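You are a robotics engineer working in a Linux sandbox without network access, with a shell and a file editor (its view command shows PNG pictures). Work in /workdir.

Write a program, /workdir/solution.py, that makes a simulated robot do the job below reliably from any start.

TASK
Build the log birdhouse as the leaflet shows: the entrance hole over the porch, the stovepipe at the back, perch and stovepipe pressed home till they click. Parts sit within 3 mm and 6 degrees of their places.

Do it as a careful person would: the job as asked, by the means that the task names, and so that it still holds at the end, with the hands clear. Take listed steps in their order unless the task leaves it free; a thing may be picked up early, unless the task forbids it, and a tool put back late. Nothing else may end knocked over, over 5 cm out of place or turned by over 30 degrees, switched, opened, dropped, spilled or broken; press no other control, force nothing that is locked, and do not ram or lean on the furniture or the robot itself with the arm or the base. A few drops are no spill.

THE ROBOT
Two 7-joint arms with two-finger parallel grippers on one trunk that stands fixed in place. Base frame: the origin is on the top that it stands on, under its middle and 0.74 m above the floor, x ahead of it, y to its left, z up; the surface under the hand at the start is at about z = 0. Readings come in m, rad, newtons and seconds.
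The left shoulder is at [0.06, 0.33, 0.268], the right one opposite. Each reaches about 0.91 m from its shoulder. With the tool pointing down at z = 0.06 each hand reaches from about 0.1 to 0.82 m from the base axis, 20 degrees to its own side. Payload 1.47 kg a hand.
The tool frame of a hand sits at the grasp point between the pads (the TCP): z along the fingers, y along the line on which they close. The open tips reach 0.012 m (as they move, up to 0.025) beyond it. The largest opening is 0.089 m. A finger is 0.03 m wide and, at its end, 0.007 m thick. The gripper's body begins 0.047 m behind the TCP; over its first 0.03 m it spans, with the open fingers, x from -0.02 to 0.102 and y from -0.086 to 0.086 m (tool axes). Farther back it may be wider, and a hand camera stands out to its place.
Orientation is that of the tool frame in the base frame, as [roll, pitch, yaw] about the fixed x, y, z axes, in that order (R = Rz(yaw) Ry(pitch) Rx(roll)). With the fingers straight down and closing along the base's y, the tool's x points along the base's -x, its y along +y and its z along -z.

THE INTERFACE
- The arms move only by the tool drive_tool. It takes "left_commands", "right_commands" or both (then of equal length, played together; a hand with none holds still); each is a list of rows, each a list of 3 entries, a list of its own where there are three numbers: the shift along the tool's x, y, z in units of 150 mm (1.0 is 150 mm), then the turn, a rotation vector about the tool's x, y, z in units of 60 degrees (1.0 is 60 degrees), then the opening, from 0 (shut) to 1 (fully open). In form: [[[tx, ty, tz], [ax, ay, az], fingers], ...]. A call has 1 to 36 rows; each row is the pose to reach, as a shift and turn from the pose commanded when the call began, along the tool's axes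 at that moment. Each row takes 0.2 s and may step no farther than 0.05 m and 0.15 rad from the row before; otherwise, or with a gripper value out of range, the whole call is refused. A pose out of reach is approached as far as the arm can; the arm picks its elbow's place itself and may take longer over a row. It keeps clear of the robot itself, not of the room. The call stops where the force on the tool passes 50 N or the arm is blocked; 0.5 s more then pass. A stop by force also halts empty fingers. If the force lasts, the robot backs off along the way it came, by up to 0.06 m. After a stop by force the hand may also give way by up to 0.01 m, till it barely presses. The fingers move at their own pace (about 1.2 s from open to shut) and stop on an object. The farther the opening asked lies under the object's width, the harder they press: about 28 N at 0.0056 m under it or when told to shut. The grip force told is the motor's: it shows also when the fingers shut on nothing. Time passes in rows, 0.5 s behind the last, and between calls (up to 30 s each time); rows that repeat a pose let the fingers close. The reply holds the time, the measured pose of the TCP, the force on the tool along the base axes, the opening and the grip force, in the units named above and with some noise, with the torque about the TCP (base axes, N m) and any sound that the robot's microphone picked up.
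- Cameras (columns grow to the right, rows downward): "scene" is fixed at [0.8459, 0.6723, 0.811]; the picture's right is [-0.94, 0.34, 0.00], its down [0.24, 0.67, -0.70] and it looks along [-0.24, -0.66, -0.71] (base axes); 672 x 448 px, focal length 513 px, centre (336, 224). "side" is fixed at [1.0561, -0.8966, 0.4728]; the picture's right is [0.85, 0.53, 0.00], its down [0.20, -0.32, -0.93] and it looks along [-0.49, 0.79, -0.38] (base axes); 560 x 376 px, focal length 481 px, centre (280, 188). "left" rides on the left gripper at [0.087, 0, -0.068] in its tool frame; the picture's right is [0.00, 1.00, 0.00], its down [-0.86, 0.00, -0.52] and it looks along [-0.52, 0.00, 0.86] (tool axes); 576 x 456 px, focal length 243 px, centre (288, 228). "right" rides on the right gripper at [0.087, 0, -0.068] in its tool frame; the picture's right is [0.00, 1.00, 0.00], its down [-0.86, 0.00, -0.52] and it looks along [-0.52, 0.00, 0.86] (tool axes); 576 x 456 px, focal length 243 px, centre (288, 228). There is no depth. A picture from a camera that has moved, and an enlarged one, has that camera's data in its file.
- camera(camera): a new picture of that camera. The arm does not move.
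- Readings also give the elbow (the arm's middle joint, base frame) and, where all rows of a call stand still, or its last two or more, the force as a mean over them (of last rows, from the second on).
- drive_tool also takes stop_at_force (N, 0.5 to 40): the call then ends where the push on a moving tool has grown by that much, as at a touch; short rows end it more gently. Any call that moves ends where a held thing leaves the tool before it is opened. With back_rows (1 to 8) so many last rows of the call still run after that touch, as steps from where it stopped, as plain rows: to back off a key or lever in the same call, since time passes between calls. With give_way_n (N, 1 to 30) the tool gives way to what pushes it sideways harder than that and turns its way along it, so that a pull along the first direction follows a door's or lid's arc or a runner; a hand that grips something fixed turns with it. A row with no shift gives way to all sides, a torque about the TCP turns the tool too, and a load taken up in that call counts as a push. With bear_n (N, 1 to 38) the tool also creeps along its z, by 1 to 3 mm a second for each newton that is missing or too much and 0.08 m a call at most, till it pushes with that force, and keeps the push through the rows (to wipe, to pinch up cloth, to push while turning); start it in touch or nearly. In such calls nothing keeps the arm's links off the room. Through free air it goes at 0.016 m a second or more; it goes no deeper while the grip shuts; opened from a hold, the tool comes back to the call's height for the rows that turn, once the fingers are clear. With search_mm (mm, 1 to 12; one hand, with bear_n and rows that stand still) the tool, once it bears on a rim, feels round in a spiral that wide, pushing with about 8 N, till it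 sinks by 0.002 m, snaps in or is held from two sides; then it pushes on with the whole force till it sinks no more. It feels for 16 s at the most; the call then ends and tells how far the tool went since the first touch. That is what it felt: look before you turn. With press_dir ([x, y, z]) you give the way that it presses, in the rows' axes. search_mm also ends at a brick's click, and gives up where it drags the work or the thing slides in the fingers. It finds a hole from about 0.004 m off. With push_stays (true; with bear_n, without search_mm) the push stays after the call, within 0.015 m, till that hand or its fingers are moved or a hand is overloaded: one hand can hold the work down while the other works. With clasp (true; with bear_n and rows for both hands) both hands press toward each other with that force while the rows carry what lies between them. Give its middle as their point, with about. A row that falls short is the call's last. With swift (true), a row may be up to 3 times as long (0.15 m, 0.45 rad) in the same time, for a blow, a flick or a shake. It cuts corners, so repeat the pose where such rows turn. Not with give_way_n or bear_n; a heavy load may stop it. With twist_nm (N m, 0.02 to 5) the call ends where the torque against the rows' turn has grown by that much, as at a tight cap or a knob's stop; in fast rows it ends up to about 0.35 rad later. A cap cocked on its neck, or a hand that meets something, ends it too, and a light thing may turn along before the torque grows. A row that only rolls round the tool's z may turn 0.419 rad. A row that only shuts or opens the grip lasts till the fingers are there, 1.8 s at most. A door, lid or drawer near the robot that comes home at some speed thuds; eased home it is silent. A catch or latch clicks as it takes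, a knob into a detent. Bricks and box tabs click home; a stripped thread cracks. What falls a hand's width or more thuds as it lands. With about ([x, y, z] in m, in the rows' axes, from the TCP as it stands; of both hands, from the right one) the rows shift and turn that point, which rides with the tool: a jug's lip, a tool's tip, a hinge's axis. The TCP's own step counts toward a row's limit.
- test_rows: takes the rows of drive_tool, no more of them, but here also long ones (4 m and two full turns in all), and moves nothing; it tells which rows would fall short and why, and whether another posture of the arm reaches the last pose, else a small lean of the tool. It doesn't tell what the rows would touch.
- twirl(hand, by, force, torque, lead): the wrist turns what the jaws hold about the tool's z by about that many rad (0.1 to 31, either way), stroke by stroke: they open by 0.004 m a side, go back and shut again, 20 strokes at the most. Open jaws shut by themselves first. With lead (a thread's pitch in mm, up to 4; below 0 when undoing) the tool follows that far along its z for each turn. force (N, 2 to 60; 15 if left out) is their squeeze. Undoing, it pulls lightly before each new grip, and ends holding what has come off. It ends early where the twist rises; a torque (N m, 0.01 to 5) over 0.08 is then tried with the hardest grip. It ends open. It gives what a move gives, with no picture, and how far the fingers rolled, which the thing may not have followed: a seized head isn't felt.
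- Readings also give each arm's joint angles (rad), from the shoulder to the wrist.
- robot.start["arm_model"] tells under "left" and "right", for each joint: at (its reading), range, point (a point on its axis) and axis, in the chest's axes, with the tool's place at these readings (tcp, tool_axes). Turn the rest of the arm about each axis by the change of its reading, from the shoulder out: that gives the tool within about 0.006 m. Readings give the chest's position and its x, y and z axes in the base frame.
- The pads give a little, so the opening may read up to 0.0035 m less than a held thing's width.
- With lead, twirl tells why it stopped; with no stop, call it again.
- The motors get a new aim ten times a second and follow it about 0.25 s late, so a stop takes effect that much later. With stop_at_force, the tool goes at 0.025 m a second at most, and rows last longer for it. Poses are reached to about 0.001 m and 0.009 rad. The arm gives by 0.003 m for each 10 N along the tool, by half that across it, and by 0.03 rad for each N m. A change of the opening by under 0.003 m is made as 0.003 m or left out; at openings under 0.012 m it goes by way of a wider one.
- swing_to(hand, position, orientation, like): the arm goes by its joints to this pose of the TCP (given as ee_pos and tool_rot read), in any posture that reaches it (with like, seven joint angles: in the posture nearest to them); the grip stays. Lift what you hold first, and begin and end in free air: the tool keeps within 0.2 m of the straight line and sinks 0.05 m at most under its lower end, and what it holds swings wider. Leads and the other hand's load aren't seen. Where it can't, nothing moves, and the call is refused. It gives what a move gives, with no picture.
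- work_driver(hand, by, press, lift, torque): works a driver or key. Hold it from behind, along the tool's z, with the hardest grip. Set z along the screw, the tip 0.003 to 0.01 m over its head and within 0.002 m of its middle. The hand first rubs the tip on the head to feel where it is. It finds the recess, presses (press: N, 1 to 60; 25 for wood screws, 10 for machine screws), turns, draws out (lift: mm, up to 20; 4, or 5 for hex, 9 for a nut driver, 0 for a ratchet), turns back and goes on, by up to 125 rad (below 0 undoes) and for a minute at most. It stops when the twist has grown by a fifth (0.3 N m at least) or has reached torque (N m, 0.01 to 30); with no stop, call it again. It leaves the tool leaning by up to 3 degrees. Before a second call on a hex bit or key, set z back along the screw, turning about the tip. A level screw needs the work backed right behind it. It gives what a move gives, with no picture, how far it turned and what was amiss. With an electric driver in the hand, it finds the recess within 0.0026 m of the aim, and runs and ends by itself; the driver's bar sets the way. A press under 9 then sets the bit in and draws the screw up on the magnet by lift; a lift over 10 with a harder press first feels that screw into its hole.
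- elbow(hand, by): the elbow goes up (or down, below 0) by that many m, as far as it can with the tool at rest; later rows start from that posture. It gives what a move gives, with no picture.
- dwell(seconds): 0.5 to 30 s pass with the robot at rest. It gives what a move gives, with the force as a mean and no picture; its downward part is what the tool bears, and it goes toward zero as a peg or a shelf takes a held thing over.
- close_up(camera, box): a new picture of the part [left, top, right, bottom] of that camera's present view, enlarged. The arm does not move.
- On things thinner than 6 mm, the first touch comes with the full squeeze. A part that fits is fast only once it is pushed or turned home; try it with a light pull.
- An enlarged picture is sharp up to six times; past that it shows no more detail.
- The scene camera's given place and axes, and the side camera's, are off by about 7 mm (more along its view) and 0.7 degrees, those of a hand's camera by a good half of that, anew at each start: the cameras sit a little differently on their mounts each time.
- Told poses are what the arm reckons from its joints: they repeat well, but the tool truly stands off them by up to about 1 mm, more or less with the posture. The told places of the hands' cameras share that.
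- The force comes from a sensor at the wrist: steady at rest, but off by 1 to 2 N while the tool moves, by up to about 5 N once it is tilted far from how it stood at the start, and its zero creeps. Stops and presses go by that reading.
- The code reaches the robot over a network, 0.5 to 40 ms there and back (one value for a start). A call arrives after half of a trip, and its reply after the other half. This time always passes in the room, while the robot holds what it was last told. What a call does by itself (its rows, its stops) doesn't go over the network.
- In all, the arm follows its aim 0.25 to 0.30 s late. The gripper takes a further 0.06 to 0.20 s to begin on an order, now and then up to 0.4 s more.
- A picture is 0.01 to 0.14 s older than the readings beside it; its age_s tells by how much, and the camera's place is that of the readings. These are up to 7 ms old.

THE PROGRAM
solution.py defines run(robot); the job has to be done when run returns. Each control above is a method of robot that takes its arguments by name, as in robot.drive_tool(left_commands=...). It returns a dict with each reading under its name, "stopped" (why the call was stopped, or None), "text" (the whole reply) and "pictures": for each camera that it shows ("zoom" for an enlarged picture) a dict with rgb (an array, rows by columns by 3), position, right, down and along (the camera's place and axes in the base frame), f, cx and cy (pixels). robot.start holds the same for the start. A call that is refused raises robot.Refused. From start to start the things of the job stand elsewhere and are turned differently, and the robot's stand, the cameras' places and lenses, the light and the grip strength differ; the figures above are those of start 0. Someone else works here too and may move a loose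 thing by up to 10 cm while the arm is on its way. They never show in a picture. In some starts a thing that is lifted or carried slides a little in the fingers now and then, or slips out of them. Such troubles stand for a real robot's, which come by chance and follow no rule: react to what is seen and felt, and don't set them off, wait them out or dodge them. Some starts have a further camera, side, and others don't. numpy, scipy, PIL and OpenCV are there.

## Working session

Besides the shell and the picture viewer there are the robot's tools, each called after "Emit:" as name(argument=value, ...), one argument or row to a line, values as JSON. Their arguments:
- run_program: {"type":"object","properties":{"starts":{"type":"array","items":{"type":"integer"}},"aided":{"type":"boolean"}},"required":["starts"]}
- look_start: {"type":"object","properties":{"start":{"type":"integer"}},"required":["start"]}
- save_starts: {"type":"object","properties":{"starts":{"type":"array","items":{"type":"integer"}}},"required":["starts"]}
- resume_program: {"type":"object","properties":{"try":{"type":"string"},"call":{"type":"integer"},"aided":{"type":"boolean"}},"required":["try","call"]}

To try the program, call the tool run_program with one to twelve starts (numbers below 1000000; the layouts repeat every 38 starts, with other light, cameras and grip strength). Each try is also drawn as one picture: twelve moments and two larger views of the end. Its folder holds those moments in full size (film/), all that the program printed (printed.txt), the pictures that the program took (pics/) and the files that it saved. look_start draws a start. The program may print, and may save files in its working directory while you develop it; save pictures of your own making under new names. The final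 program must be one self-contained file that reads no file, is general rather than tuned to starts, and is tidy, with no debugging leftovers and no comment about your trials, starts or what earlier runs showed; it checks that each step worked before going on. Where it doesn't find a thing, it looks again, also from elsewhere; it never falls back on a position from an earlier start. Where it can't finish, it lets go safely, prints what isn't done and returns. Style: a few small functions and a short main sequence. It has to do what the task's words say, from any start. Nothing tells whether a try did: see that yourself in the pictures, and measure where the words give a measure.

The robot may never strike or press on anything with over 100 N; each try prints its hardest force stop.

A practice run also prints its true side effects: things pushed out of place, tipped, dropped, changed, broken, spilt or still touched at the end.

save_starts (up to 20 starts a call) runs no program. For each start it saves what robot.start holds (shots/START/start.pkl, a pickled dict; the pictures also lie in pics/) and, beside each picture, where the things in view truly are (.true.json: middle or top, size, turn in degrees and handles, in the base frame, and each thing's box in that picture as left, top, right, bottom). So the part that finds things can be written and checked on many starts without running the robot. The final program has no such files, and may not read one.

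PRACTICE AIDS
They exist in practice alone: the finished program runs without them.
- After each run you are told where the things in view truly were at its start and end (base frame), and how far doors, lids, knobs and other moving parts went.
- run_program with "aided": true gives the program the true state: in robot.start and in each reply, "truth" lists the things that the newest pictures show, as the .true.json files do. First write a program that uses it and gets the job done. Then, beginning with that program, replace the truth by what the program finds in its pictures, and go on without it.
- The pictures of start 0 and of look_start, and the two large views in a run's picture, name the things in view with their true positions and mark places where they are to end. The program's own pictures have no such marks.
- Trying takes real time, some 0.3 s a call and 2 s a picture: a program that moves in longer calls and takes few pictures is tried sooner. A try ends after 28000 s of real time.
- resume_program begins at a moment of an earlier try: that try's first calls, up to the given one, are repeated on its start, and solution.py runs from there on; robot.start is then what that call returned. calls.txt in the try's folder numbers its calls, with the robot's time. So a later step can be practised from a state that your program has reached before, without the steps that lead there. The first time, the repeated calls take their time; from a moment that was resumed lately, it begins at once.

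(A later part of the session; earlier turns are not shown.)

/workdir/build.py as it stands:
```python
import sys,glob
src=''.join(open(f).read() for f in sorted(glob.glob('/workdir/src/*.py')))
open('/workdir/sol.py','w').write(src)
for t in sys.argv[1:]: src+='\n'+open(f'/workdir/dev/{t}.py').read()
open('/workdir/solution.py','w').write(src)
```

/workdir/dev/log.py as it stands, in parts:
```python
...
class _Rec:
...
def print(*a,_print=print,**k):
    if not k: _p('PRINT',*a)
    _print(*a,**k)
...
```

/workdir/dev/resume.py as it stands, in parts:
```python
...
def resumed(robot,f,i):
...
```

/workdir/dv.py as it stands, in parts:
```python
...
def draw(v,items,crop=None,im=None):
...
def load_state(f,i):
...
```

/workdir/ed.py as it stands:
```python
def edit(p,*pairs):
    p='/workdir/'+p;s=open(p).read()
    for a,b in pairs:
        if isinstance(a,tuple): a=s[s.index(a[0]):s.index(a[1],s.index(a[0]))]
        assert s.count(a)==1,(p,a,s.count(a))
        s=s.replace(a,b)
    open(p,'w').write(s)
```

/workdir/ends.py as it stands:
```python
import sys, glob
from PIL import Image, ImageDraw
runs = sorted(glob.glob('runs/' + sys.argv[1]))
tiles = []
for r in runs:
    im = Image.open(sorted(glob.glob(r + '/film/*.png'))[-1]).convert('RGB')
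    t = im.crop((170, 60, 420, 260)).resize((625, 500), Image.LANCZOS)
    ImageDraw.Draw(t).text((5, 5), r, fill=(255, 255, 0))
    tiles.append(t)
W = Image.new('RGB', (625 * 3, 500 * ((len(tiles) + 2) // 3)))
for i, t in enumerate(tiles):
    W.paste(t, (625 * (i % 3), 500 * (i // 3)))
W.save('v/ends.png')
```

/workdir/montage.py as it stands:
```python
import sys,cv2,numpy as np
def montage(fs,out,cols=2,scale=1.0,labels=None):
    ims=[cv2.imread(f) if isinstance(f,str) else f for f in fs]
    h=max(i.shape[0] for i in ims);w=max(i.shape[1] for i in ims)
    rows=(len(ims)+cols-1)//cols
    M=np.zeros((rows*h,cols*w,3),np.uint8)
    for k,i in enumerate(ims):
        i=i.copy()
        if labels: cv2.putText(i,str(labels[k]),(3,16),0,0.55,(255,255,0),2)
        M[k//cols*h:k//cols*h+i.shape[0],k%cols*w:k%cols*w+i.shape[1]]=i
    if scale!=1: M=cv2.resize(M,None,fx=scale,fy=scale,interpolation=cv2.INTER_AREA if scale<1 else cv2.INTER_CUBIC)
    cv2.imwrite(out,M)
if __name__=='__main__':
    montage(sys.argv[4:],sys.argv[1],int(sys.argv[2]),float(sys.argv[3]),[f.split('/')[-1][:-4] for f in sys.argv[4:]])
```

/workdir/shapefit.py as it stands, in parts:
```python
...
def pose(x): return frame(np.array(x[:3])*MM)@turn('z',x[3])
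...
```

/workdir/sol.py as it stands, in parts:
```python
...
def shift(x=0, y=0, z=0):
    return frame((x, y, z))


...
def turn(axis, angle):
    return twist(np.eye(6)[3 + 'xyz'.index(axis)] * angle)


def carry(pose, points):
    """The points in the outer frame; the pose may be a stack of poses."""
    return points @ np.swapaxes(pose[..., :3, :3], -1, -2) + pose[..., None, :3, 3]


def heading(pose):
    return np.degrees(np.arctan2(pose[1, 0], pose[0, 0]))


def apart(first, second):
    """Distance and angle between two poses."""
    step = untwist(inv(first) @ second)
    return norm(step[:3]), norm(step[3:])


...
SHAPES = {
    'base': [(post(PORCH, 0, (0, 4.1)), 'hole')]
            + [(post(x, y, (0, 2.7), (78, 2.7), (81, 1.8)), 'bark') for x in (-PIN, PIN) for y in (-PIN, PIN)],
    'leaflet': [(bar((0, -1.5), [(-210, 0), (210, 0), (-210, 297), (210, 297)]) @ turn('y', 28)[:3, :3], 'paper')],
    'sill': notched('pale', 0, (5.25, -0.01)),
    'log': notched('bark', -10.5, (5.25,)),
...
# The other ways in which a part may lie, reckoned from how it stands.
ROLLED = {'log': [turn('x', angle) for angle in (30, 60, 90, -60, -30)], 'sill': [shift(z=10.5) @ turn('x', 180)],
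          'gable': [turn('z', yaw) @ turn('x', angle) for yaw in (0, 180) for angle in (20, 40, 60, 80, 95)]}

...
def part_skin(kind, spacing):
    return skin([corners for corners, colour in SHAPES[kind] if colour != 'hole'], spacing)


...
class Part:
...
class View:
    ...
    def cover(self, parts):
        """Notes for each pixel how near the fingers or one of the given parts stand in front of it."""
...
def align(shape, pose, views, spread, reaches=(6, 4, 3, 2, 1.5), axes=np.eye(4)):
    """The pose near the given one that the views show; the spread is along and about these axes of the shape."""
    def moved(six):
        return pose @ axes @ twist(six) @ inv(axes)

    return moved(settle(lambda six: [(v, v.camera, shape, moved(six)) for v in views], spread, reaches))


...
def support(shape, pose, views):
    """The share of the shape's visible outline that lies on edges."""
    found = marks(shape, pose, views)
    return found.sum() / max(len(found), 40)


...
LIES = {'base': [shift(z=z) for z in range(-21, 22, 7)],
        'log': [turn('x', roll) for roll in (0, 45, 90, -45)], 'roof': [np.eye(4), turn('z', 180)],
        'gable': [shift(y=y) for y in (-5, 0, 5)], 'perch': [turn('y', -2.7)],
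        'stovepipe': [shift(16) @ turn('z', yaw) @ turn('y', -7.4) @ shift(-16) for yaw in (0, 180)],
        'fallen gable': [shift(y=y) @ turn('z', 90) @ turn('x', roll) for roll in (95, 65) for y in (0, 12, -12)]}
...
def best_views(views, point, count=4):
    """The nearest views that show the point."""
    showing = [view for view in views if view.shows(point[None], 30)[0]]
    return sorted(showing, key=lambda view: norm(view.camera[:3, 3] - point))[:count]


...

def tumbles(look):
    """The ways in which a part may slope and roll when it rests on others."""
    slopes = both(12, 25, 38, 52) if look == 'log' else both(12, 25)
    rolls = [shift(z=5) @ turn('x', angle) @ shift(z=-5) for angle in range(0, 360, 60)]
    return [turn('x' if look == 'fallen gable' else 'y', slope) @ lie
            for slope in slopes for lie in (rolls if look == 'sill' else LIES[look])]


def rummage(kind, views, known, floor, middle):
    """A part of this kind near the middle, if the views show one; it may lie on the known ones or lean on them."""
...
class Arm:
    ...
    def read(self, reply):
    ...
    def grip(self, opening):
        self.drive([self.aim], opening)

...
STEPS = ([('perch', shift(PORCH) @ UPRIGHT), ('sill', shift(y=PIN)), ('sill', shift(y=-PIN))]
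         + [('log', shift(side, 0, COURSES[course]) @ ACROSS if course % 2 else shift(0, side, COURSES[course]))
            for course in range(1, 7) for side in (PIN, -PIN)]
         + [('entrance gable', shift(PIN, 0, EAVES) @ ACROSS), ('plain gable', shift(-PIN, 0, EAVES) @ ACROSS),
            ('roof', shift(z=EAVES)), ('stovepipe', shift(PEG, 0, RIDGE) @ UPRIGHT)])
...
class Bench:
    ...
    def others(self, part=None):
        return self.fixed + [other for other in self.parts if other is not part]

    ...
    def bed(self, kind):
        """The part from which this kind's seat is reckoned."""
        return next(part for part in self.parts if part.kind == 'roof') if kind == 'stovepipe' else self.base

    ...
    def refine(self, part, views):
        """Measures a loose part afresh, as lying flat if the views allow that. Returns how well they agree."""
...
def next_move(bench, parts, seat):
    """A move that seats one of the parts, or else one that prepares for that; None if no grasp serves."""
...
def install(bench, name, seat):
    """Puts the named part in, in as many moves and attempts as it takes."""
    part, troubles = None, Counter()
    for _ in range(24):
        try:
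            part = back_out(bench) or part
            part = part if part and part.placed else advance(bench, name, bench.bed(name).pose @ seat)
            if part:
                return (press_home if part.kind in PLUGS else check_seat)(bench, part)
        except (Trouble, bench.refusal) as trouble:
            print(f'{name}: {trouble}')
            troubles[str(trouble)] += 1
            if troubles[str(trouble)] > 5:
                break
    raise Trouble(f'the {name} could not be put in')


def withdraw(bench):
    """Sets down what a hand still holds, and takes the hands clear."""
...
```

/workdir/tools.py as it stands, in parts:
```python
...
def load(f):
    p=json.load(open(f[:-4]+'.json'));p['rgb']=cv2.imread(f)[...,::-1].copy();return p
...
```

View /workdir/v/b.png

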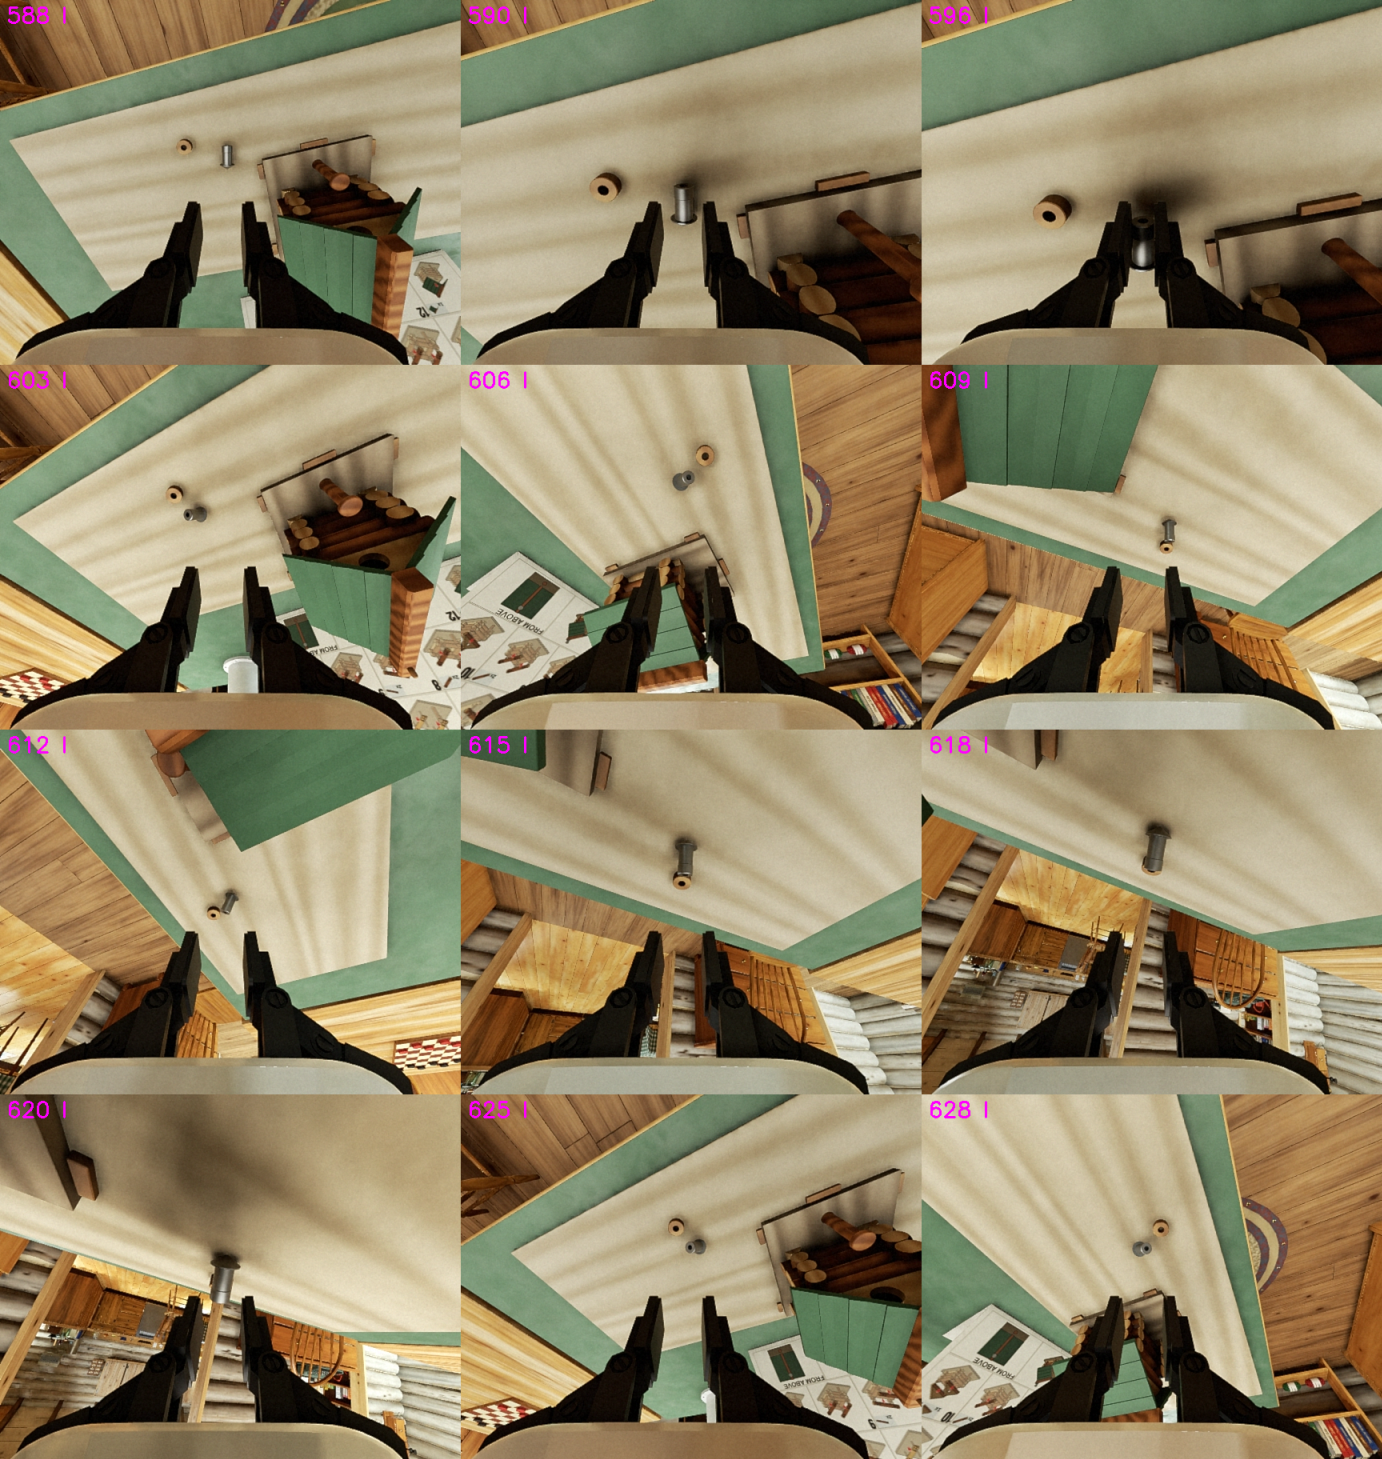

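View /workdir/v/a.png

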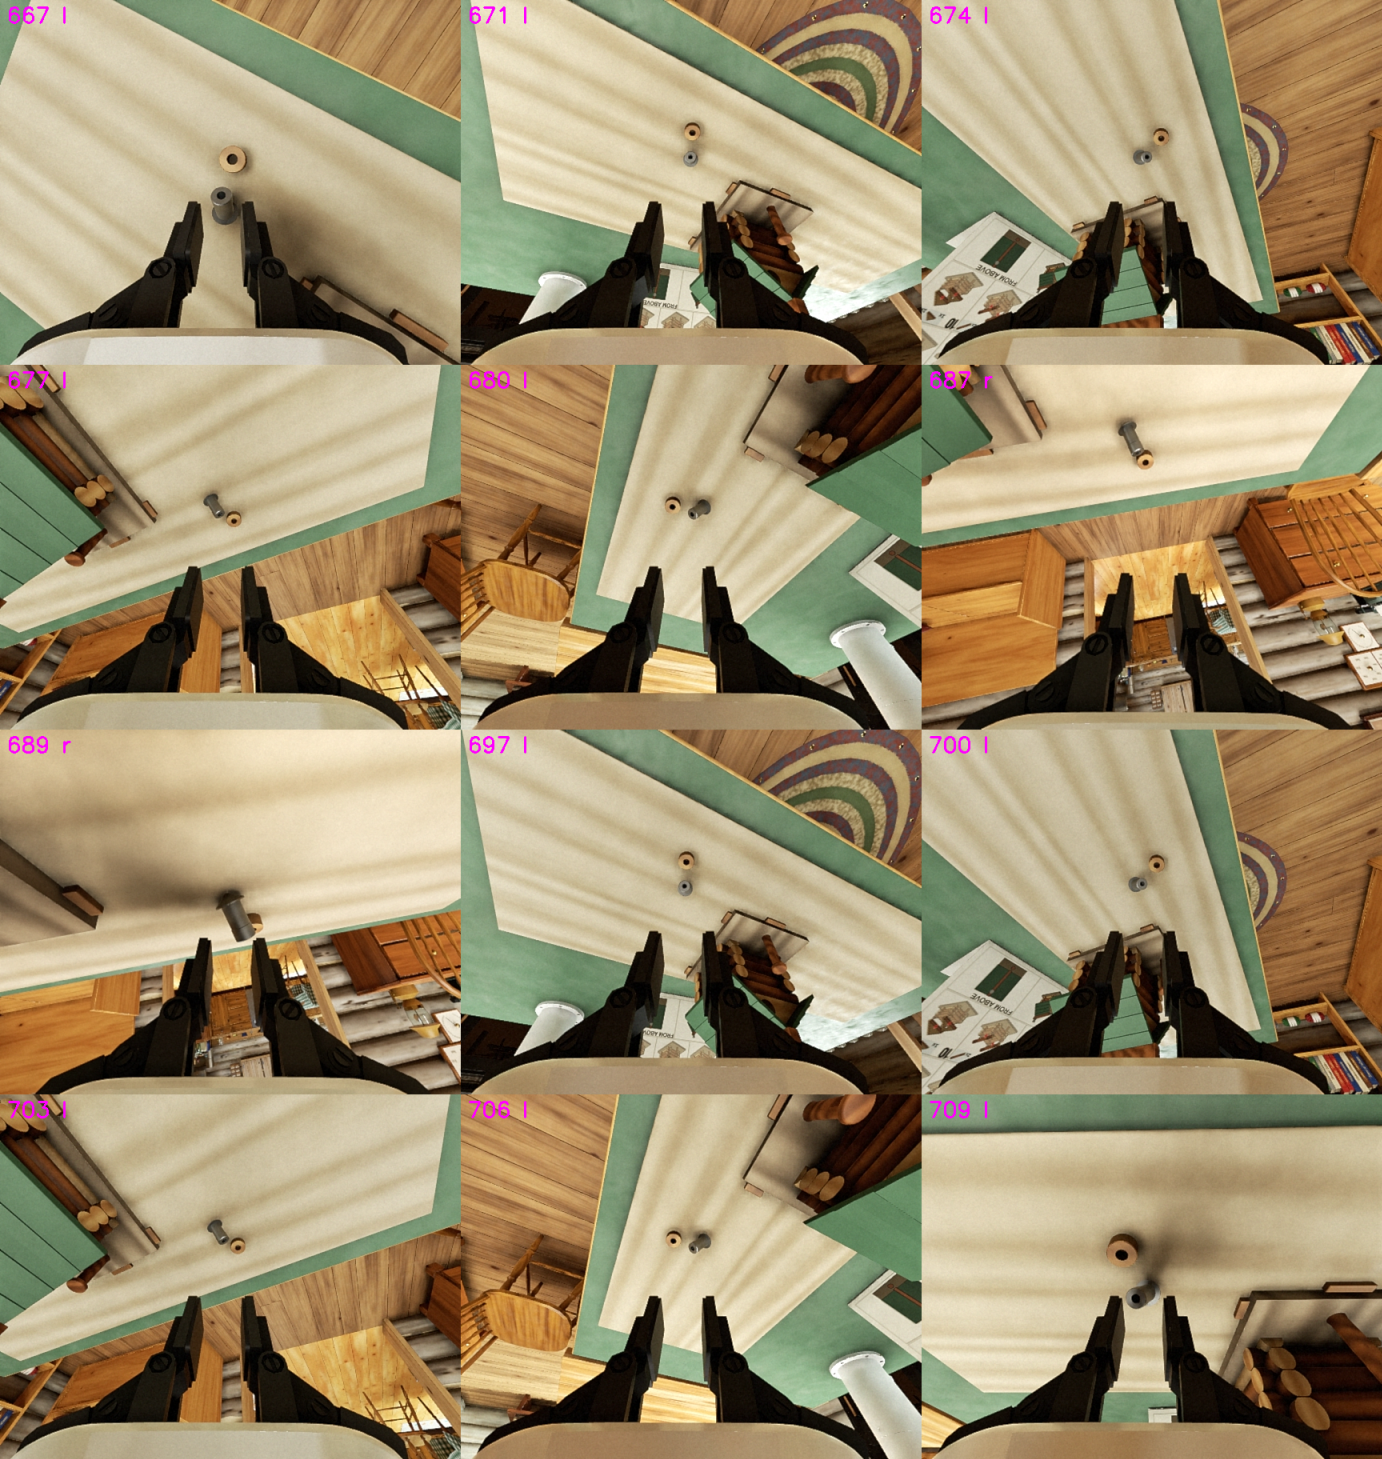

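```bash
cd /workdir && cat dv.py | head -60; cat dev/x10.py; ls shots | tr '\n' ' '; sed -n 592,606p runs/059_start83/calls.txt; ls runs/059_start83/pics/*.png | head -34 | xargs -n1 basename | tr '\n' ' '; cat ed.py; grep -n "tints(" src/*.py
```

```text
import pickle,glob,time,json,sys
from montage import montage
exec(open('/workdir/sol.py').read())
np.set_printoptions(precision=2,suppress=True,linewidth=170)
def data(i):
    f=sorted(glob.glob(f'/workdir/runs/*_start{i}/views.pkl'))[0]
    yb,out=pickle.load(open(f,'rb'))
    class Rb: start=pickle.load(open(f'/workdir/shots/{i}/start.pkl','rb'))
    arms={n:Arm(Rb,n) for n in('left','right')};V={}
    for n,tag,gap,pic,tool in out:
        arms[n].gap=gap;v=View(pic,arms[n]);v.read=tool;V.setdefault((n,tag),[]).append(v)
    return yb,arms,V
def truth(i):
    d=json.load(open(f'/workdir/shots/{i}/pics/000_scene.true.json'));return d['things'] if isinstance(d,dict) else d
def bgr(v): return v.rgb[...,::-1].astype(np.uint8).copy()
def draw(v,items,crop=None,im=None):
    im=bgr(v) if im is None else im
    P=[a[2] for sh,T in items for a in outline(v,sh,T)]
    if not P: return im if not crop else cv2.resize(im,(crop,crop))
    P=np.concatenate(P)
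    if crop:
        c=(P.max(0)+P.min(0))/2;k=min(6,crop/((P.max(0)-P.min(0)).max()+30))
        im=cv2.warpAffine(im,np.array([[k,0,crop/2-k*c[0]],[0,k,crop/2-k*c[1]]]),(crop,crop),flags=cv2.INTER_CUBIC);P=(P-c)*k+crop/2
    for p in P: cv2.circle(im,tuple(np.round(p*16).astype(int).tolist()),10,(255,255,0),-1,cv2.LINE_AA,4)
    return im
STARTS=(0,2,3,4,7,8,9,11,15,16,18)
def calibrated(i):
    yb,arms,V=data(i);base=None
    for n,a in arms.items():
        a.board_colour=board_colour(V[n,'survey'])
        B=align(SHAPES['base'],shift(465,yb,20),V[n,'calib'][:1],(6,6,.1,.1,.1,3),(8,6,4,3,2))
        def scene(p): return [(v,v.tool@a.lens@twist(p[:6]),SHAPES['base'],B@twist(p[6:])) for v in V[n,'calibz']]
        p=settle(scene,[4,4,5,.6,.6,.6,5,5,.1,.1,.1,2],(24,16,10,6,4,3,2,2))
        a.lens=a.lens@twist(p[:6]);B=B@twist(p[6:])
        if base is None: base=B
        a.offset=base[:3,3]-B[:3,3]
    for vs in V.values():
        for v in vs: v.cover([])
    return base,arms,V
def tpose(t):
    return np.array(t['centre'])*1000,t['yaw'],t['tilt']
def load_state(f,i):
    s=pickle.load(open(f,'rb'))
    class Rb: start=pickle.load(open(f'/workdir/shots/{i%38}/start.pkl','rb'));Refused=KeyError
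    b=Bench(Rb);b.fixed=[Part(k,p) for k,p in s['fixed']];b.base=b.fixed[0];b.floor=ground(b.base)
    for k,p,pl in s['parts']:
        q=Part(k,p);q.placed=pl;b.parts.append(q)
    for a in b.arms:
        a.leaflet_top=carry(b.fixed[1].pose,b.fixed[1].shape[0][0][2:4]);a.lens,a.offset,a.board_colour=s['arms'][a.name][:3]
    return b

def run_views(run,b):
    """call number -> View, for the pictures up to the last state file"""
    s=pickle.load(open(sorted(glob.glob(run+'/state*.pkl'))[-1],'rb'));out={};A={a.name:a for a in b.arms}
    for f in glob.glob(run+'/pics/*_left.json')+glob.glob(run+'/pics/*_right.json'):
        d=json.load(open(f));n=f.split('_')[-1][:-5];d['rgb']=np.zeros((456,576,3),np.uint8)
        t=View(d,A[n]).told
        for c,nm,told,gap in s['views']:
            if nm==n and c not in out and np.abs(told-t).max()<1e-3:
                d['rgb']=cv2.imread(f[:-5]+'.png')[...,::-1];A[n].gap=gap;out[c]=View(d,A[n]);break
def run(robot):
    R=_Rec(robot);b=Bench(R);get_to_know(b);_S['bench']=b
    for a in b.arms: a.leaflet_top=np.array([[113.7,-220.92,262.33],[171.07,195.15,262.2]])
    def pick(kind,key): return max((p for p in b.loose() if p.kind==kind),key=key)
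    try:
        p=pick('log',lambda p:p.pose[0,3]);print('log',p.pose[:3,3],can_grip(b.arms,p,b.clutter(p)))
        print(push(b,p,shoves(b,p)))
        p=pick('log',lambda p:p.pose[0,3]);print('log',p.pose[:3,3],roll(p.pose),can_grip(b.arms,p,b.clutter(p)))
        m=next_move(b,[p],b.base.pose@STEPS[3][1]);fetch(b,m);set_down(b,m)
    except Trouble as e: print(e);back_out(b)
    for kind in ('stovepipe','perch','gable','sill'):
        try:
            p=pick(kind,lambda p:p.pose[1,3]);P=shoves(b,p);print(kind,p.pose[:3,3],len(P))
            print(push(b,p,P[-2:]));p=pick(kind,lambda p:p.pose[1,3]);print('  now',p.pose[:3,3],round(roll(p.pose)))
        except Trouble as e: print(e)
    b.park();print('leant',_S.get('leant',0))
0 1 10 11 12 13 14 15 16 17 18 19 2 3 4 5 6 7 8 9 592 881.3 s drive_tool
593 882.8 s drive_tool
594 884.4 s drive_tool
595 886.0 s drive_tool
596 886.0 s camera
597 887.1 s drive_tool
598 889.7 s swing_to
599 891.1 s drive_tool
600 892.2 s drive_tool
601 894.6 s swing_to
602 895.6 s drive_tool
603 895.6 s camera
604 898.0 s swing_to
605 899.0 s drive_tool
606 899.0 s camera
000_left.png 000_right.png 000_scene.png 000_side.png 011_left.png 015_left.png 016_zoom.png 019_left.png 020_zoom.png 024_left.png 025_zoom.png 029_left.png 030_zoom.png 034_left.png 037_left.png 041_left.png 045_left.png 052_right.png 053_zoom.png 057_right.png 058_zoom.png 061_right.png 062_zoom.png 066_right.png 067_zoom.png 071_right.png 074_right.png 078_right.png 081_right.png 089_left.png 091_left.png 097_left.png 102_left.png 104_left.png def edit(p,*pairs):
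    p='/workdir/'+p;s=open(p).read()
    for a,b in pairs:
        if isinstance(a,tuple): a=s[s.index(a[0]):s.index(a[1],s.index(a[0]))]
        assert s.count(a)==1,(p,a,s.count(a))
        s=s.replace(a,b)
    open(p,'w').write(s)
src/b_zsearch.py:22:def tints(view):
src/b_zsearch.py:78:            total = sum(pixels(tints(v)[tint], places) * weight for v, places, weight in looks)
```

Emit:
save_starts(
  starts=[83],
)

```text
shots/83: start.pkl, pics/000_scene.true.json, pics/000_right.true.json, pics/000_left.true.json, pics/000_side.true.json
```

```bash
cd /workdir && cat > e2.py <<'EOF'
from ed import edit
import glob
fa=[f for f in glob.glob('src/*.py') if 'ROLLED = {' in open(f).read()][0]
edit(fa,('''for angle in (20, 40, 60, 80, 95)]}''','''for angle in (20, 40, 60, 80, 95)],
          'stovepipe': [turn('y', 7.4) @ shift(z=23.9) @ turn('y', 56.2)]}'''))
fb=[f for f in glob.glob('src/*.py') if 'def tumbles' in open(f).read()][0]
edit(fb,('''    """The ways in which a part may slope and roll when it rests on others."""
''','''    """The ways in which a part may slope and roll when it rests on others; the stovepipe may stand on its cap."""
'''),
('''    return [turn('x' if look == 'fallen gable' else 'y', slope) @ lie
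            for slope in slopes for lie in (rolls if look == 'sill' else LIES[look])]''',
'''    capped = [shift(16) @ turn('z', yaw) @ turn('y', 56.2) @ shift(-24) for yaw in range(0, 360, 60)]
    return [turn('x' if look == 'fallen gable' else 'y', slope) @ lie for slope in slopes
            for lie in (rolls if look == 'sill' else LIES[look])] + capped * (look == 'stovepipe')'''))
EOF
python3 e2.py && python3 build.py && cat > t83.py <<'EOF'
exec(open('/workdir/replay.py').read().split("if __name__")[0])
s=pickle.load(open('/tmp/replay.pkl','rb'))
s['parts']=[(n.split()[-1],s['base']@T,True) for n,T in STEPS[:-1]]
pickle.dump(s,open('/workdir/st83.pkl','wb'))
b=load_state('/workdir/st83.pkl',83);A={a.name:a for a in b.arms};F=call_files('runs/059_start83')
def V(c): return viewof(F[c],A[F[c].split('_')[-1][:-4]],28)
def desc(T): return '%s head %.0f pitch %.0f zup %.2f'%(T[:3,3],heading(T),np.degrees(np.arcsin(-T[2,0])),T[2,2])
ims=[]
for cs in ((603,606,609,612),(625,628,631,634),(671,674,677,680),(697,700,703,706)):
    vs=[V(c) for c in cs];t=time.time()
    p=rummage('stovepipe',vs,b.others(),b.floor,np.array([620,130,30]))
    print(cs,p and desc(p.pose),'t %.0f'%(time.time()-t))
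    if p:
        b.parts.append(p);sup=b.refine(p,best_views(vs,p.pose[:3,3]));print('  refined %.2f'%sup,desc(p.pose));b.parts.remove(p)
        ims+=[draw(v,[(p.shape,p.pose)],200) for v in vs]
        P=p.pose
for c in (615,618,620,667,687,689,709):
    p=Part('stovepipe',P);b.parts.append(p);v=V(c);sup=b.refine(p,[v]);print(c,'%.2f'%sup,desc(p.pose),np.round(apart(P,p.pose),1));b.parts.remove(p);ims.append(draw(v,[(p.shape,p.pose)],200))
while len(ims)%8: ims.append(ims[0]*0)
cv2.imwrite('v/a.png',np.vstack([np.hstack(ims[i:i+8]) for i in range(0,len(ims),8)]))
p=Part('stovepipe',P);b.parts.append(p);t=time.time()
m=next_move(b,[p],b.bed('stovepipe').pose@STEPS[-1][1])
print('t %.0f'%(time.time()-t),'hwm',kb('VmHWM'),m and (m.cost,m.arm.name,m.grip.width,m.seat is not None,'tool z',(p.pose@m.grasp)[:3,2],'G',m.grasp[:3,3],'goal',desc(m.goal),(m.goal@m.grasp)[:3,2]))
EOF
python3 t83.py
```

```text
(603, 606, 609, 612) [608.75 179.99  36.76] head -154 pitch 52 zup 0.61 t 3
  refined 0.85 [608.33 179.05  39.29] head -156 pitch 56 zup 0.56
(625, 628, 631, 634) [608.71 179.97  36.33] head -155 pitch 52 zup 0.61 t 3
  refined 0.78 [608.04 179.34  39.31] head -155 pitch 56 zup 0.56
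(671, 674, 677, 680) [608.55 180.08  37.39] head -155 pitch 53 zup 0.59 t 3
  refined 0.85 [607.58 180.31  39.28] head -152 pitch 56 zup 0.56
(697, 700, 703, 706) [608.72 180.35  36.85] head -153 pitch 52 zup 0.60 t 3
  refined 0.85 [607.77 180.4   39.29] head -152 pitch 56 zup 0.56
615 0.61 [607.43 180.18  38.84] head -153 pitch 56 zup 0.56 [0.6 0.5]
618 0.74 [607.68 180.22  38.99] head -154 pitch 56 zup 0.56 [0.4 1.2]
620 0.89 [607.03 179.77  37.2 ] head -154 pitch 56 zup 0.55 [2.3 1. ]
667 0.74 [608.32 179.29  39.26] head -157 pitch 56 zup 0.56 [1.2 2.8]
687 0.62 [607.28 180.18  39.26] head -151 pitch 56 zup 0.56 [0.5 1.4]
689 0.70 [604.11 180.76  39.47] head -150 pitch 56 zup 0.56 [3.7 1.9]
709 0.39 [608.   180.25  39.02] head -151 pitch 56 zup 0.55 [0.4 0.8]
t 97 hwm 209 (np.float64(13.405955046175777), 'left', 16, False, 'tool z', array([ 0.59,  0.29, -0.75]), 'G', array([ 1.22,  0.  , 22.53]), 'goal', '[560.   180.    15.34] head 60 pitch -7 zup 0.99', array([ 0.19,  0.33, -0.92]))
```

View /workdir/v/a.png

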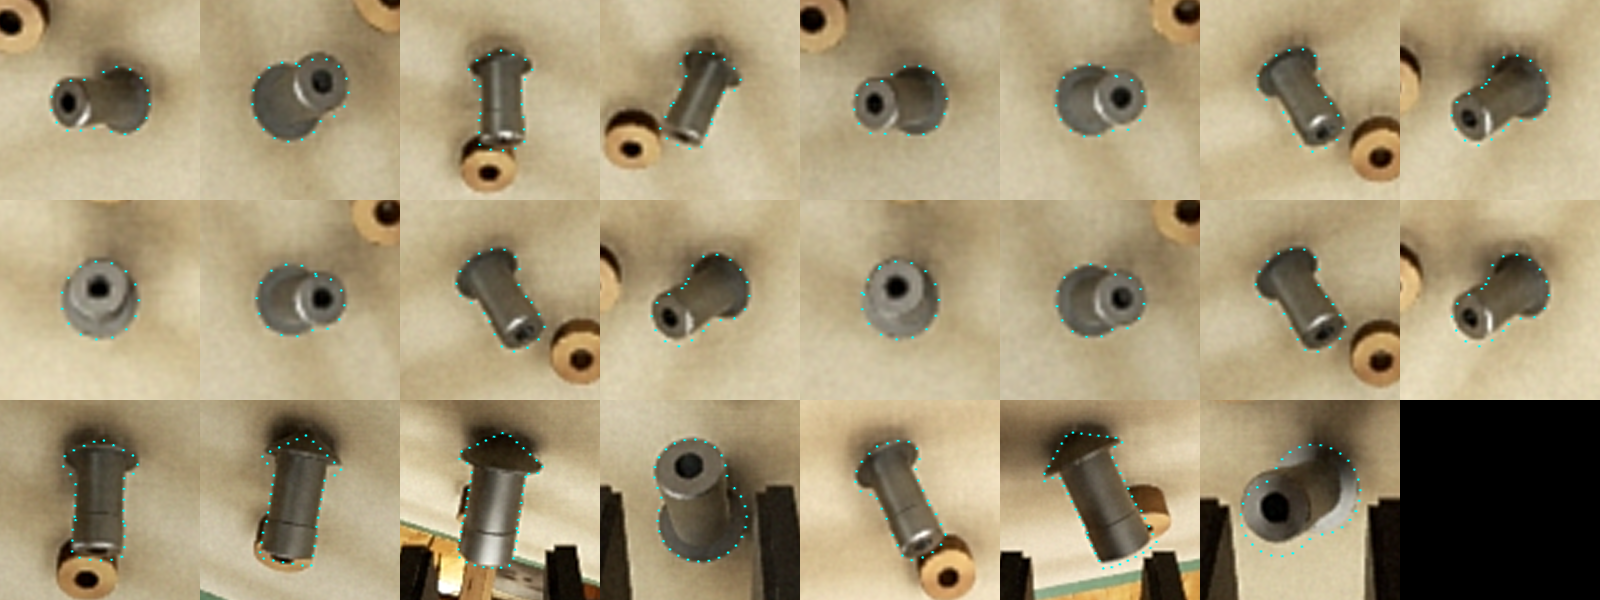

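```bash
cd /workdir && cat > t83b.py <<'EOF'
exec(open('/workdir/replay.py').read().split("if __name__")[0])
b=load_state('/workdir/st83.pkl',83);A={a.name:a for a in b.arms};F=call_files('runs/059_start83')
def V(c):
    v=viewof(F[c],A[F[c].split('_')[-1][:-4]],28);v.cover(b.others());return v
def desc(T): return '%s head %.0f pitch %.1f zup %.2f'%(T[:3,3],heading(T),np.degrees(np.arcsin(-T[2,0])),T[2,2])
P=shift(608.5,180,37)@turn('z',-154)@turn('y',53);sh=SHAPES['stovepipe'];ims=[]
for cs in ((612,615,618,620,625,628),(659,662,665,667,671,674),(677,680,687,689,697,700),(703,706,709)):
    vs=[V(c) for c in cs];T=align(sh,P,vs,(5,5,5,.01,8,8),(8,6,4,3,2,1.5));print(cs,desc(T),'%.2f'%support(sh,T,vs),'low %.1f'%carry(T,part_skin('stovepipe',1))[:,2].min())
    ims+=[draw(v,[(sh,T)],200) for v in vs]
while len(ims)%8: ims.append(ims[0]*0)
cv2.imwrite('v/a.png',np.vstack([np.hstack(ims[i:i+8]) for i in range(0,len(ims),8)]))
EOF
python3 t83b.py
```

```text
(612, 615, 618, 620, 625, 628) [608.44 180.22  35.82] head -155 pitch 52.2 zup 0.61 0.93 low 6.0
(659, 662, 665, 667, 671, 674) [608.34 179.95  36.83] head -155 pitch 52.9 zup 0.60 0.96 low 6.9
(677, 680, 687, 689, 697, 700) [608.44 180.4   36.25] head -154 pitch 52.7 zup 0.61 0.94 low 6.4
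(703, 706, 709) [608.89 180.37  35.78] head -154 pitch 51.8 zup 0.62 0.93 low 6.1
```

View /workdir/v/a.png

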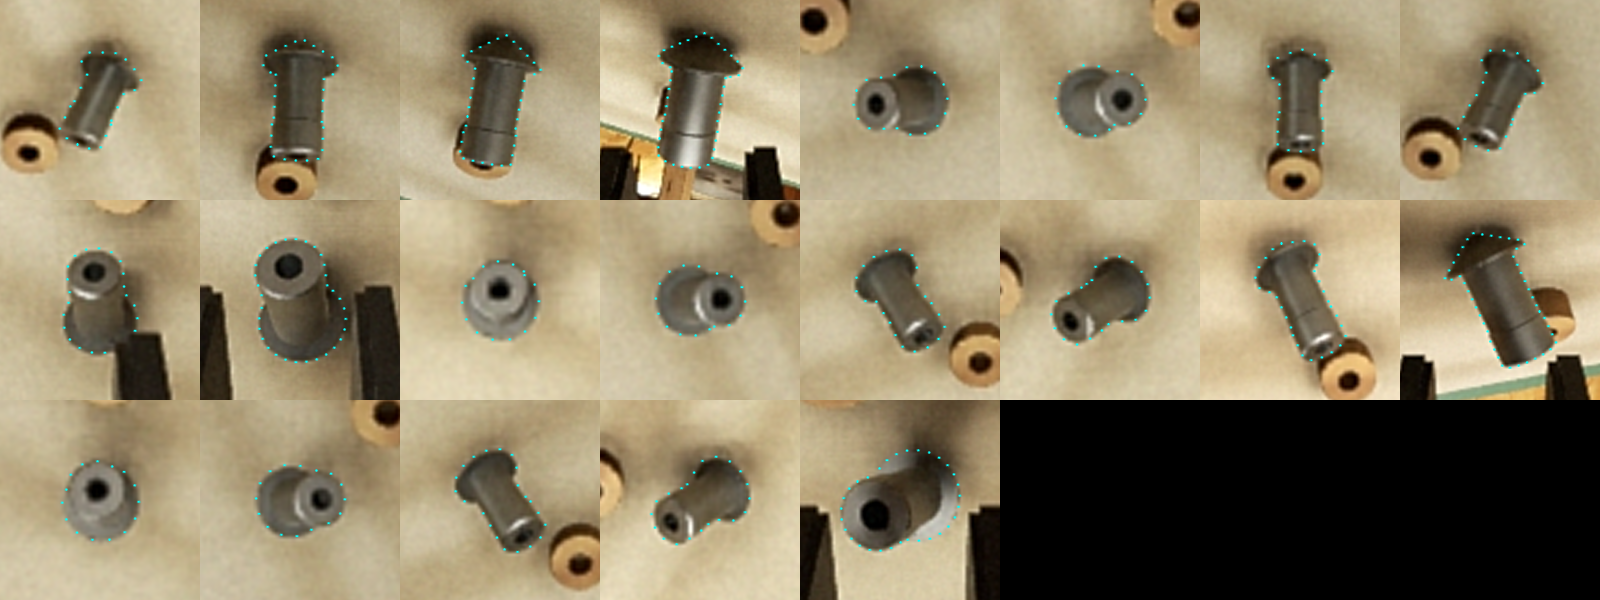

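```bash
cd /workdir && sed -i "s/shift(z=23.9) @ turn('y', 56.2)/shift(z=20.7) @ turn('y', 52.4)/; s/turn('y', 56.2) @ shift(-24)/turn('y', 52.4) @ shift(-24)/; s/troubles\[str(trouble)\] > 5/troubles[str(trouble)] > 7/" src/*.py && grep -n "52.4\|> 7:" src/*.py && sed -i "s#shots/{i%38}/start.pkl#shots/{i if i==83 else i%38}/start.pkl#" dev/resume.py dv.py && cat > dev/x11.py <<'EOF'
def run(robot):
    b=resumed(robot,'st83.pkl',83);R=_Rec(robot);_S['bench']=b
    for a in b.arms: a.robot=R
    b.lost=[Part('stovepipe',shift(620,130,40))];_S['views']=[]
    try: install(b,*STEPS[-1])
    except Trouble as e: print('Stopped',e)
    withdraw(b)
EOF
python3 build.py && python3 t83.py && python3 build.py log resume x11
```

```text
src/a_geom.py:167:          'stovepipe': [turn('y', 7.4) @ shift(z=20.7) @ turn('y', 52.4)]}
src/b_zzfind.py:69:    capped = [shift(16) @ turn('z', yaw) @ turn('y', 52.4) @ shift(-24) for yaw in range(0, 360, 60)]
src/f_build.py:470:            if troubles[str(trouble)] > 7:
(603, 606, 609, 612) [608.83 180.1   37.34] head -154 pitch 53 zup 0.61 t 3
  refined 0.95 [608.67 179.9   36.11] head -155 pitch 52 zup 0.61
(625, 628, 631, 634) [608.91 180.14  36.67] head -154 pitch 52 zup 0.62 t 3
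  refined 1.00 [608.57 179.89  36.1 ] head -155 pitch 52 zup 0.61
(671, 674, 677, 680) [608.65 180.21  37.2 ] head -154 pitch 53 zup 0.60 t 3
  refined 0.97 [608.27 179.98  36.11] head -154 pitch 52 zup 0.61
(697, 700, 703, 706) [608.88 179.51  36.64] head -157 pitch 53 zup 0.58 t 3
  refined 0.97 [608.53 180.18  36.07] head -154 pitch 52 zup 0.61
615 0.78 [608.55 180.38  36.03] head -155 pitch 52 zup 0.61 [0.2 1.6]
618 0.88 [608.21 180.29  36.05] head -155 pitch 52 zup 0.61 [0.3 1. ]
620 0.98 [607.78 179.88  36.07] head -155 pitch 52 zup 0.61 [0.8 1. ]
667 0.80 [608.22 180.09  36.03] head -155 pitch 52 zup 0.61 [0.3 1.1]
687 0.75 [609.28 180.08  35.99] head -154 pitch 52 zup 0.61 [0.8 1.6]
689 0.93 [608.73 180.7   35.99] head -154 pitch 52 zup 0.61 [0.6 1.5]
709 0.68 [609.03 180.37  36.  ] head -155 pitch 52 zup 0.61 [0.5 1.8]
t 100 hwm 221 (np.float64(12.3131130841704), 'left', 16, False, 'tool z', array([ 0.56,  0.24, -0.79]), 'G', array([ 5.22,  0.  , 22.53]), 'goal', '[560.   180.    15.34] head 60 pitch -7 zup 0.99', array([ 0.19,  0.33, -0.92]))
```

Emit:
resume_program(
  try="runs/059_start83",
  call=600,
)

```text
start 83: the program ran to its end; ended at 1018 s after 67 calls; force stops 0; side effects: none; picture: runs/061_start83/film.png
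truly, at the start (base frame, m): split sill log middle [0.676, 0.101, 0.014], turned -96.0 degrees; split sill log middle [0.634, 0.0, 0.014], turned 90.0 degrees; notched log middle [0.697, -0.159, 0.02], turned 75.0 degrees; notched log middle [0.67, -0.37, 0.02], turned 90.0 degrees; notched log middle [0.616, -0.2, 0.02], turned 90.0 degrees; notched log middle [0.616, -0.37, 0.02], turned 90.0 degrees; notched log middle [0.562, -0.2, 0.02], turned 90.0 degrees; notched log middle [0.562, -0.37, 0.02], turned 90.0 degrees; notched log middle [0.508, -0.2, 0.02], turned 90.0 degrees; notched log middle [0.508, -0.37, 0.02], turned 90.0 degrees; notched log middle [0.454, -0.2, 0.02], turned 90.0 degrees; notched log middle [0.454, -0.37, 0.02], turned 90.0 degrees; notched log middle [0.375, -0.174, 0.02], turned 69.0 degrees; notched log middle [0.4, -0.37, 0.02], turned 90.0 degrees; entrance gable middle [0.465, 0.135, 0.049], turned -180.0 degrees; plain gable middle [0.517, 0.249, 0.049], turned 6.0 degrees
truly, at the end (base frame, m): split sill log middle [0.464, 0.048, 0.026], turned 1.0 degrees; split sill log middle [0.464, -0.048, 0.026], turned -180.0 degrees; notched log middle [0.417, -0.001, 0.054], turned 90.0 degrees; notched log middle [0.464, -0.048, 0.086], turned -180.0 degrees; notched log middle [0.513, -0.001, 0.054], turned 90.0 degrees; notched log middle [0.464, 0.048, 0.086], turned -180.0 degrees; notched log middle [0.465, -0.048, 0.043], turned 0.0 degrees; notched log middle [0.512, 0.001, 0.075], turned -90.0 degrees; notched log middle [0.512, 0.0, 0.032], turned -90.0 degrees; notched log middle [0.465, -0.049, 0.065], turned -180.0 degrees; notched log middle [0.464, 0.048, 0.043], turned 0.0 degrees; notched log middle [0.464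, 0.048, 0.065], turned -180.0 degrees; notched log middle [0.416, 0.0, 0.032], turned 90.0 degrees; notched log middle [0.416, -0.001, 0.075], turned -90.0 degrees; entrance gable middle [0.512, 0.0, 0.126], turned 90.0 degrees; plain gable middle [0.416, 0.0, 0.126], turned -90.0 degrees
```

```bash
cd /workdir && python3 build.py; D=$(ls -d runs/060*); echo $D; cut -c1-190 $D/log.txt | head -70
```

```text
ls: cannot access 'runs/060*': No such file or directory
cut: /log.txt: No such file or directory
```

```bash
cd /workdir && cut -c1-190 runs/061_start83/log.txt | head -60; python3 ends.py '061*'; python3 -c "
from PIL import Image
Image.open('v/ends.png').crop((0,0,625,500)).save('v/ends.png')"
```

```text
   0    0s STEP stovepipe
  12  908s FOUND; missing [] [('st', 609, 180, 36, 0)]
  12  908s DETOUR stovepipe left w16 cost 12.3 at [608.6 179.9  36.1] to [560.  180.   15.3] tilt 37/22 G [ 5.2  0.  22.5] open 26 real 1350
  15  940s  refine stovepipe sup 0.84 [ 0.2 -0.3  0.2  0.7  0.  -0.4] z 36.0 roll -0
  17  942s  refine stovepipe sup 0.78 [ 0.1 -0.2  0.1 -0.6  0.   1.1] z 36.0 roll 1
  18  944s  feel (6,) short 0.0 [0.8 0.6 0.1] F [ 0.4  0.6 -0.8]
  19  946s  feel (4, 1) short 0.0 [0.7 0.3 0.1] F [ 0.4  0.7 -1. ]
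  22  949s  inhand None gap 15.2 sup 0.57 slip [ 0.6  0.  -0.2  0.   0.   0. ] vs goal [ 28.  -41.9  28.8 -57.   23.9 137. ]
  22  949s  fetched None gap 15.2 q3 -0.10
  26  956s  inhand None gap 15.2 sup 0.62 slip [ 0.   0.  -0.1  0.  -0.   0. ] vs goal [ 14.1  -0.9 105.5  -0.    0.   -0. ]
  28  957s  inhand None gap 15.2 sup 0.61 slip [-0.  -0.  -0.1  0.  -0.  -0. ] vs goal [ 2.3  0.7 19.5  0.  -0.  -0. ]
  30  960s  feel (8,) short 0.0 [ 0.9 -0.4  0.4] F [ 0.3  0.2 -0.9]
  31  962s  feel (4, 1) short 0.0 [ 0.8 -0.4  1.4] F [-1.3  1.   2. ]
  33  965s FETCH stovepipe left w16 cost 7.6 at [560.  180.   15.3] to [409.9  -0.4 190.3] tilt 29/55 G [18.   4.  22.6] open 26 real 1426
  37  972s  refine stovepipe sup 0.82 [ 1.3 -1.1 -0.1 -0.2  0.  -1.4] z 15.4 roll -0
  39  973s  refine stovepipe sup 0.86 [-0.3  0.5 -0.   0.1  0.  -0.1] z 15.3 roll 0
  40  975s  feel (6,) short 0.0 [-0.  -0.1 -0.1] F [0.  0.1 0.2]
  41  977s  feel (4, 1) short 0.0 [-0.2  0.1  0. ] F [0.  0.1 0.2]
  44  980s  inhand None gap 15.2 sup 0.57 slip [-0.   0.1 -0.1  0.  -0.1  0.1] vs goal [-163.9  180.   152.   108.6   36.4   95. ]
  44  980s  fetched None gap 15.2 q3 -0.41
  48  987s   bed [0.5 0.2] 194 0.77
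  48  987s  inhand None gap 15.2 sup 0.54 slip [-0.   0.  -0.1  0.  -0.1  0. ] vs goal [22.6 -0.1  0.7 -0.  -0.2  0. ]
  50  988s   bed [0.8 0.2] 207 0.80
  50  988s  inhand None gap 15.2 sup 0.54 slip [-0.  -0.  -0.  -0.  -0.1  0. ] vs goal [13.9 -0.  -0.3 -0.   0.2 -0.2]
  53  994s  feel (6, 1) short 0.0 [-0.3  0.2  0. ] F [0.3 0.3 0.4]
  60 1007s  feel (4, 1) short 14.5 [ 0.4 -0.1 14.5] F [-0.3  0.1  1. ]
  61 1008s  press [10.0] None [410.5  -1.1 246.4] [-1.2  0.9 10.1]
  62 1010s  press [15.0] None [410.6  -1.3 246.1] [-0.7  0.6 15.5]
  63 1011s    !! heard snap
  63 1011s  press [20.0] None [410.1  -1.5 245.3] [-1.3  1.6 19.8]
```

View /workdir/v/ends.png

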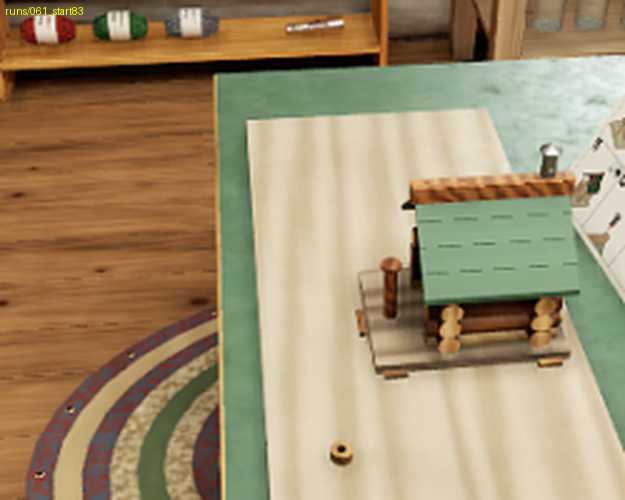

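```bash
cd /workdir && python3 build.py && awk 'length>120' solution.py | wc -l && python3 -m pyflakes solution.py 2>&1 | head; diff /tmp/solution_057.py solution.py; cp solution.py /tmp/solution_062.py
```

```text
0
python3.13: No module named pyflakes
166c166,167
<           'gable': [turn('z', yaw) @ turn('x', angle) for yaw in (0, 180) for angle in (20, 40, 60, 80, 95)]}
---
>           'gable': [turn('z', yaw) @ turn('x', angle) for yaw in (0, 180) for angle in (20, 40, 60, 80, 95)],
>           'stovepipe': [turn('y', 7.4) @ shift(z=20.7) @ turn('y', 52.4)]}
250c251
<         self.arm, self.gap = arm, arm.gap
---
>         self.arm, self.gap, self.tints = arm, arm.gap, None
448d448
< @functools.lru_cache(24)
450c450
<     """How well each pixel fits each material, judged against the colour of the board."""
---
>     """How well each pixel fits each material, from 0 to 255, judged against the colour of the board."""
453c453
<     return {'bark': bark, 'green': green, 'dark': ramp(-light, 0.5, 1.0),
---
>     fits = {'bark': bark, 'green': green, 'dark': ramp(-light, 0.5, 1.0),
457a458
>     return {material: np.uint8(255 * fit + 0.5) for material, fit in fits.items()}
501,506c502,510
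<         cells = level(xs, ys, z + lift)
<         looks = [(v, v.project(cells), v.shows(cells, -1e3) * norm(cells - v.camera[:3, 3], axis=-1) ** -4)
<                  for v in views]
<         for tint in {patch[0] for patch in PATCHES[kind] if patch[1] == z}:
<             total = sum(pixels(tints(v)[tint], places) * weight for v, places, weight in looks)
<             maps[tint, z] = np.float32(total / (sum(weight for _, _, weight in looks) + 1e-12))
---
>         cells, weights = level(xs, ys, z + lift), 1e-12
>         totals = {patch[0]: 0 for patch in PATCHES[kind] if patch[1] == z}
>         for view in views:
>             view.tints = view.tints or tints(view)
>             places, weight = view.project(cells), norm(cells - view.camera[:3, 3], axis=-1) ** -4
>             weight *= view.shows(cells, -1e3)
>             totals = {tint: total + pixels(view.tints[tint], places) * weight for tint, total in totals.items()}
>             weights += weight
>         maps.update({(tint, z): np.float32(total / weights / 255) for tint, total in totals.items()})
599c603
<     """The ways in which a part may slope and roll when it rests on others."""
---
>     """The ways in which a part may slope and roll when it rests on others; the stovepipe may stand on its cap."""
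602,603c606,608
<     return [turn('x' if look == 'fallen gable' else 'y', slope) @ lie
<             for slope in slopes for lie in (rolls if look == 'sill' else LIES[look])]
---
>     capped = [shift(16) @ turn('z', yaw) @ turn('y', 52.4) @ shift(-24) for yaw in range(0, 360, 60)]
>     return [turn('x' if look == 'fallen gable' else 'y', slope) @ lie for slope in slopes
>             for lie in (rolls if look == 'sill' else LIES[look])] + capped * (look == 'stovepipe')
852,856c857,862
<         reached = np.isfinite(cost)
<         points = carry(tools[reached].astype(np.float32), hand_skin(width, opening))
<         cells = cells_of(points)
<         for grid, penalty in self.margins:
<             cost[reached] += np.where((grid[cells] > points[..., 2]).any(1), penalty, 0)
---
>         reached = np.flatnonzero(np.isfinite(cost))
>         for some in np.array_split(reached, len(reached) // 50 + 1):
>             points = carry(tools[some].astype(np.float32), hand_skin(width, opening))
>             cells = cells_of(points)
>             for grid, penalty in self.margins:
>                 cost[some] += np.where((grid[cells] > points[..., 2]).any(1), penalty, 0)
1767c1773
<             if troubles[str(trouble)] > 5:
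---
>             if troubles[str(trouble)] > 7:
```

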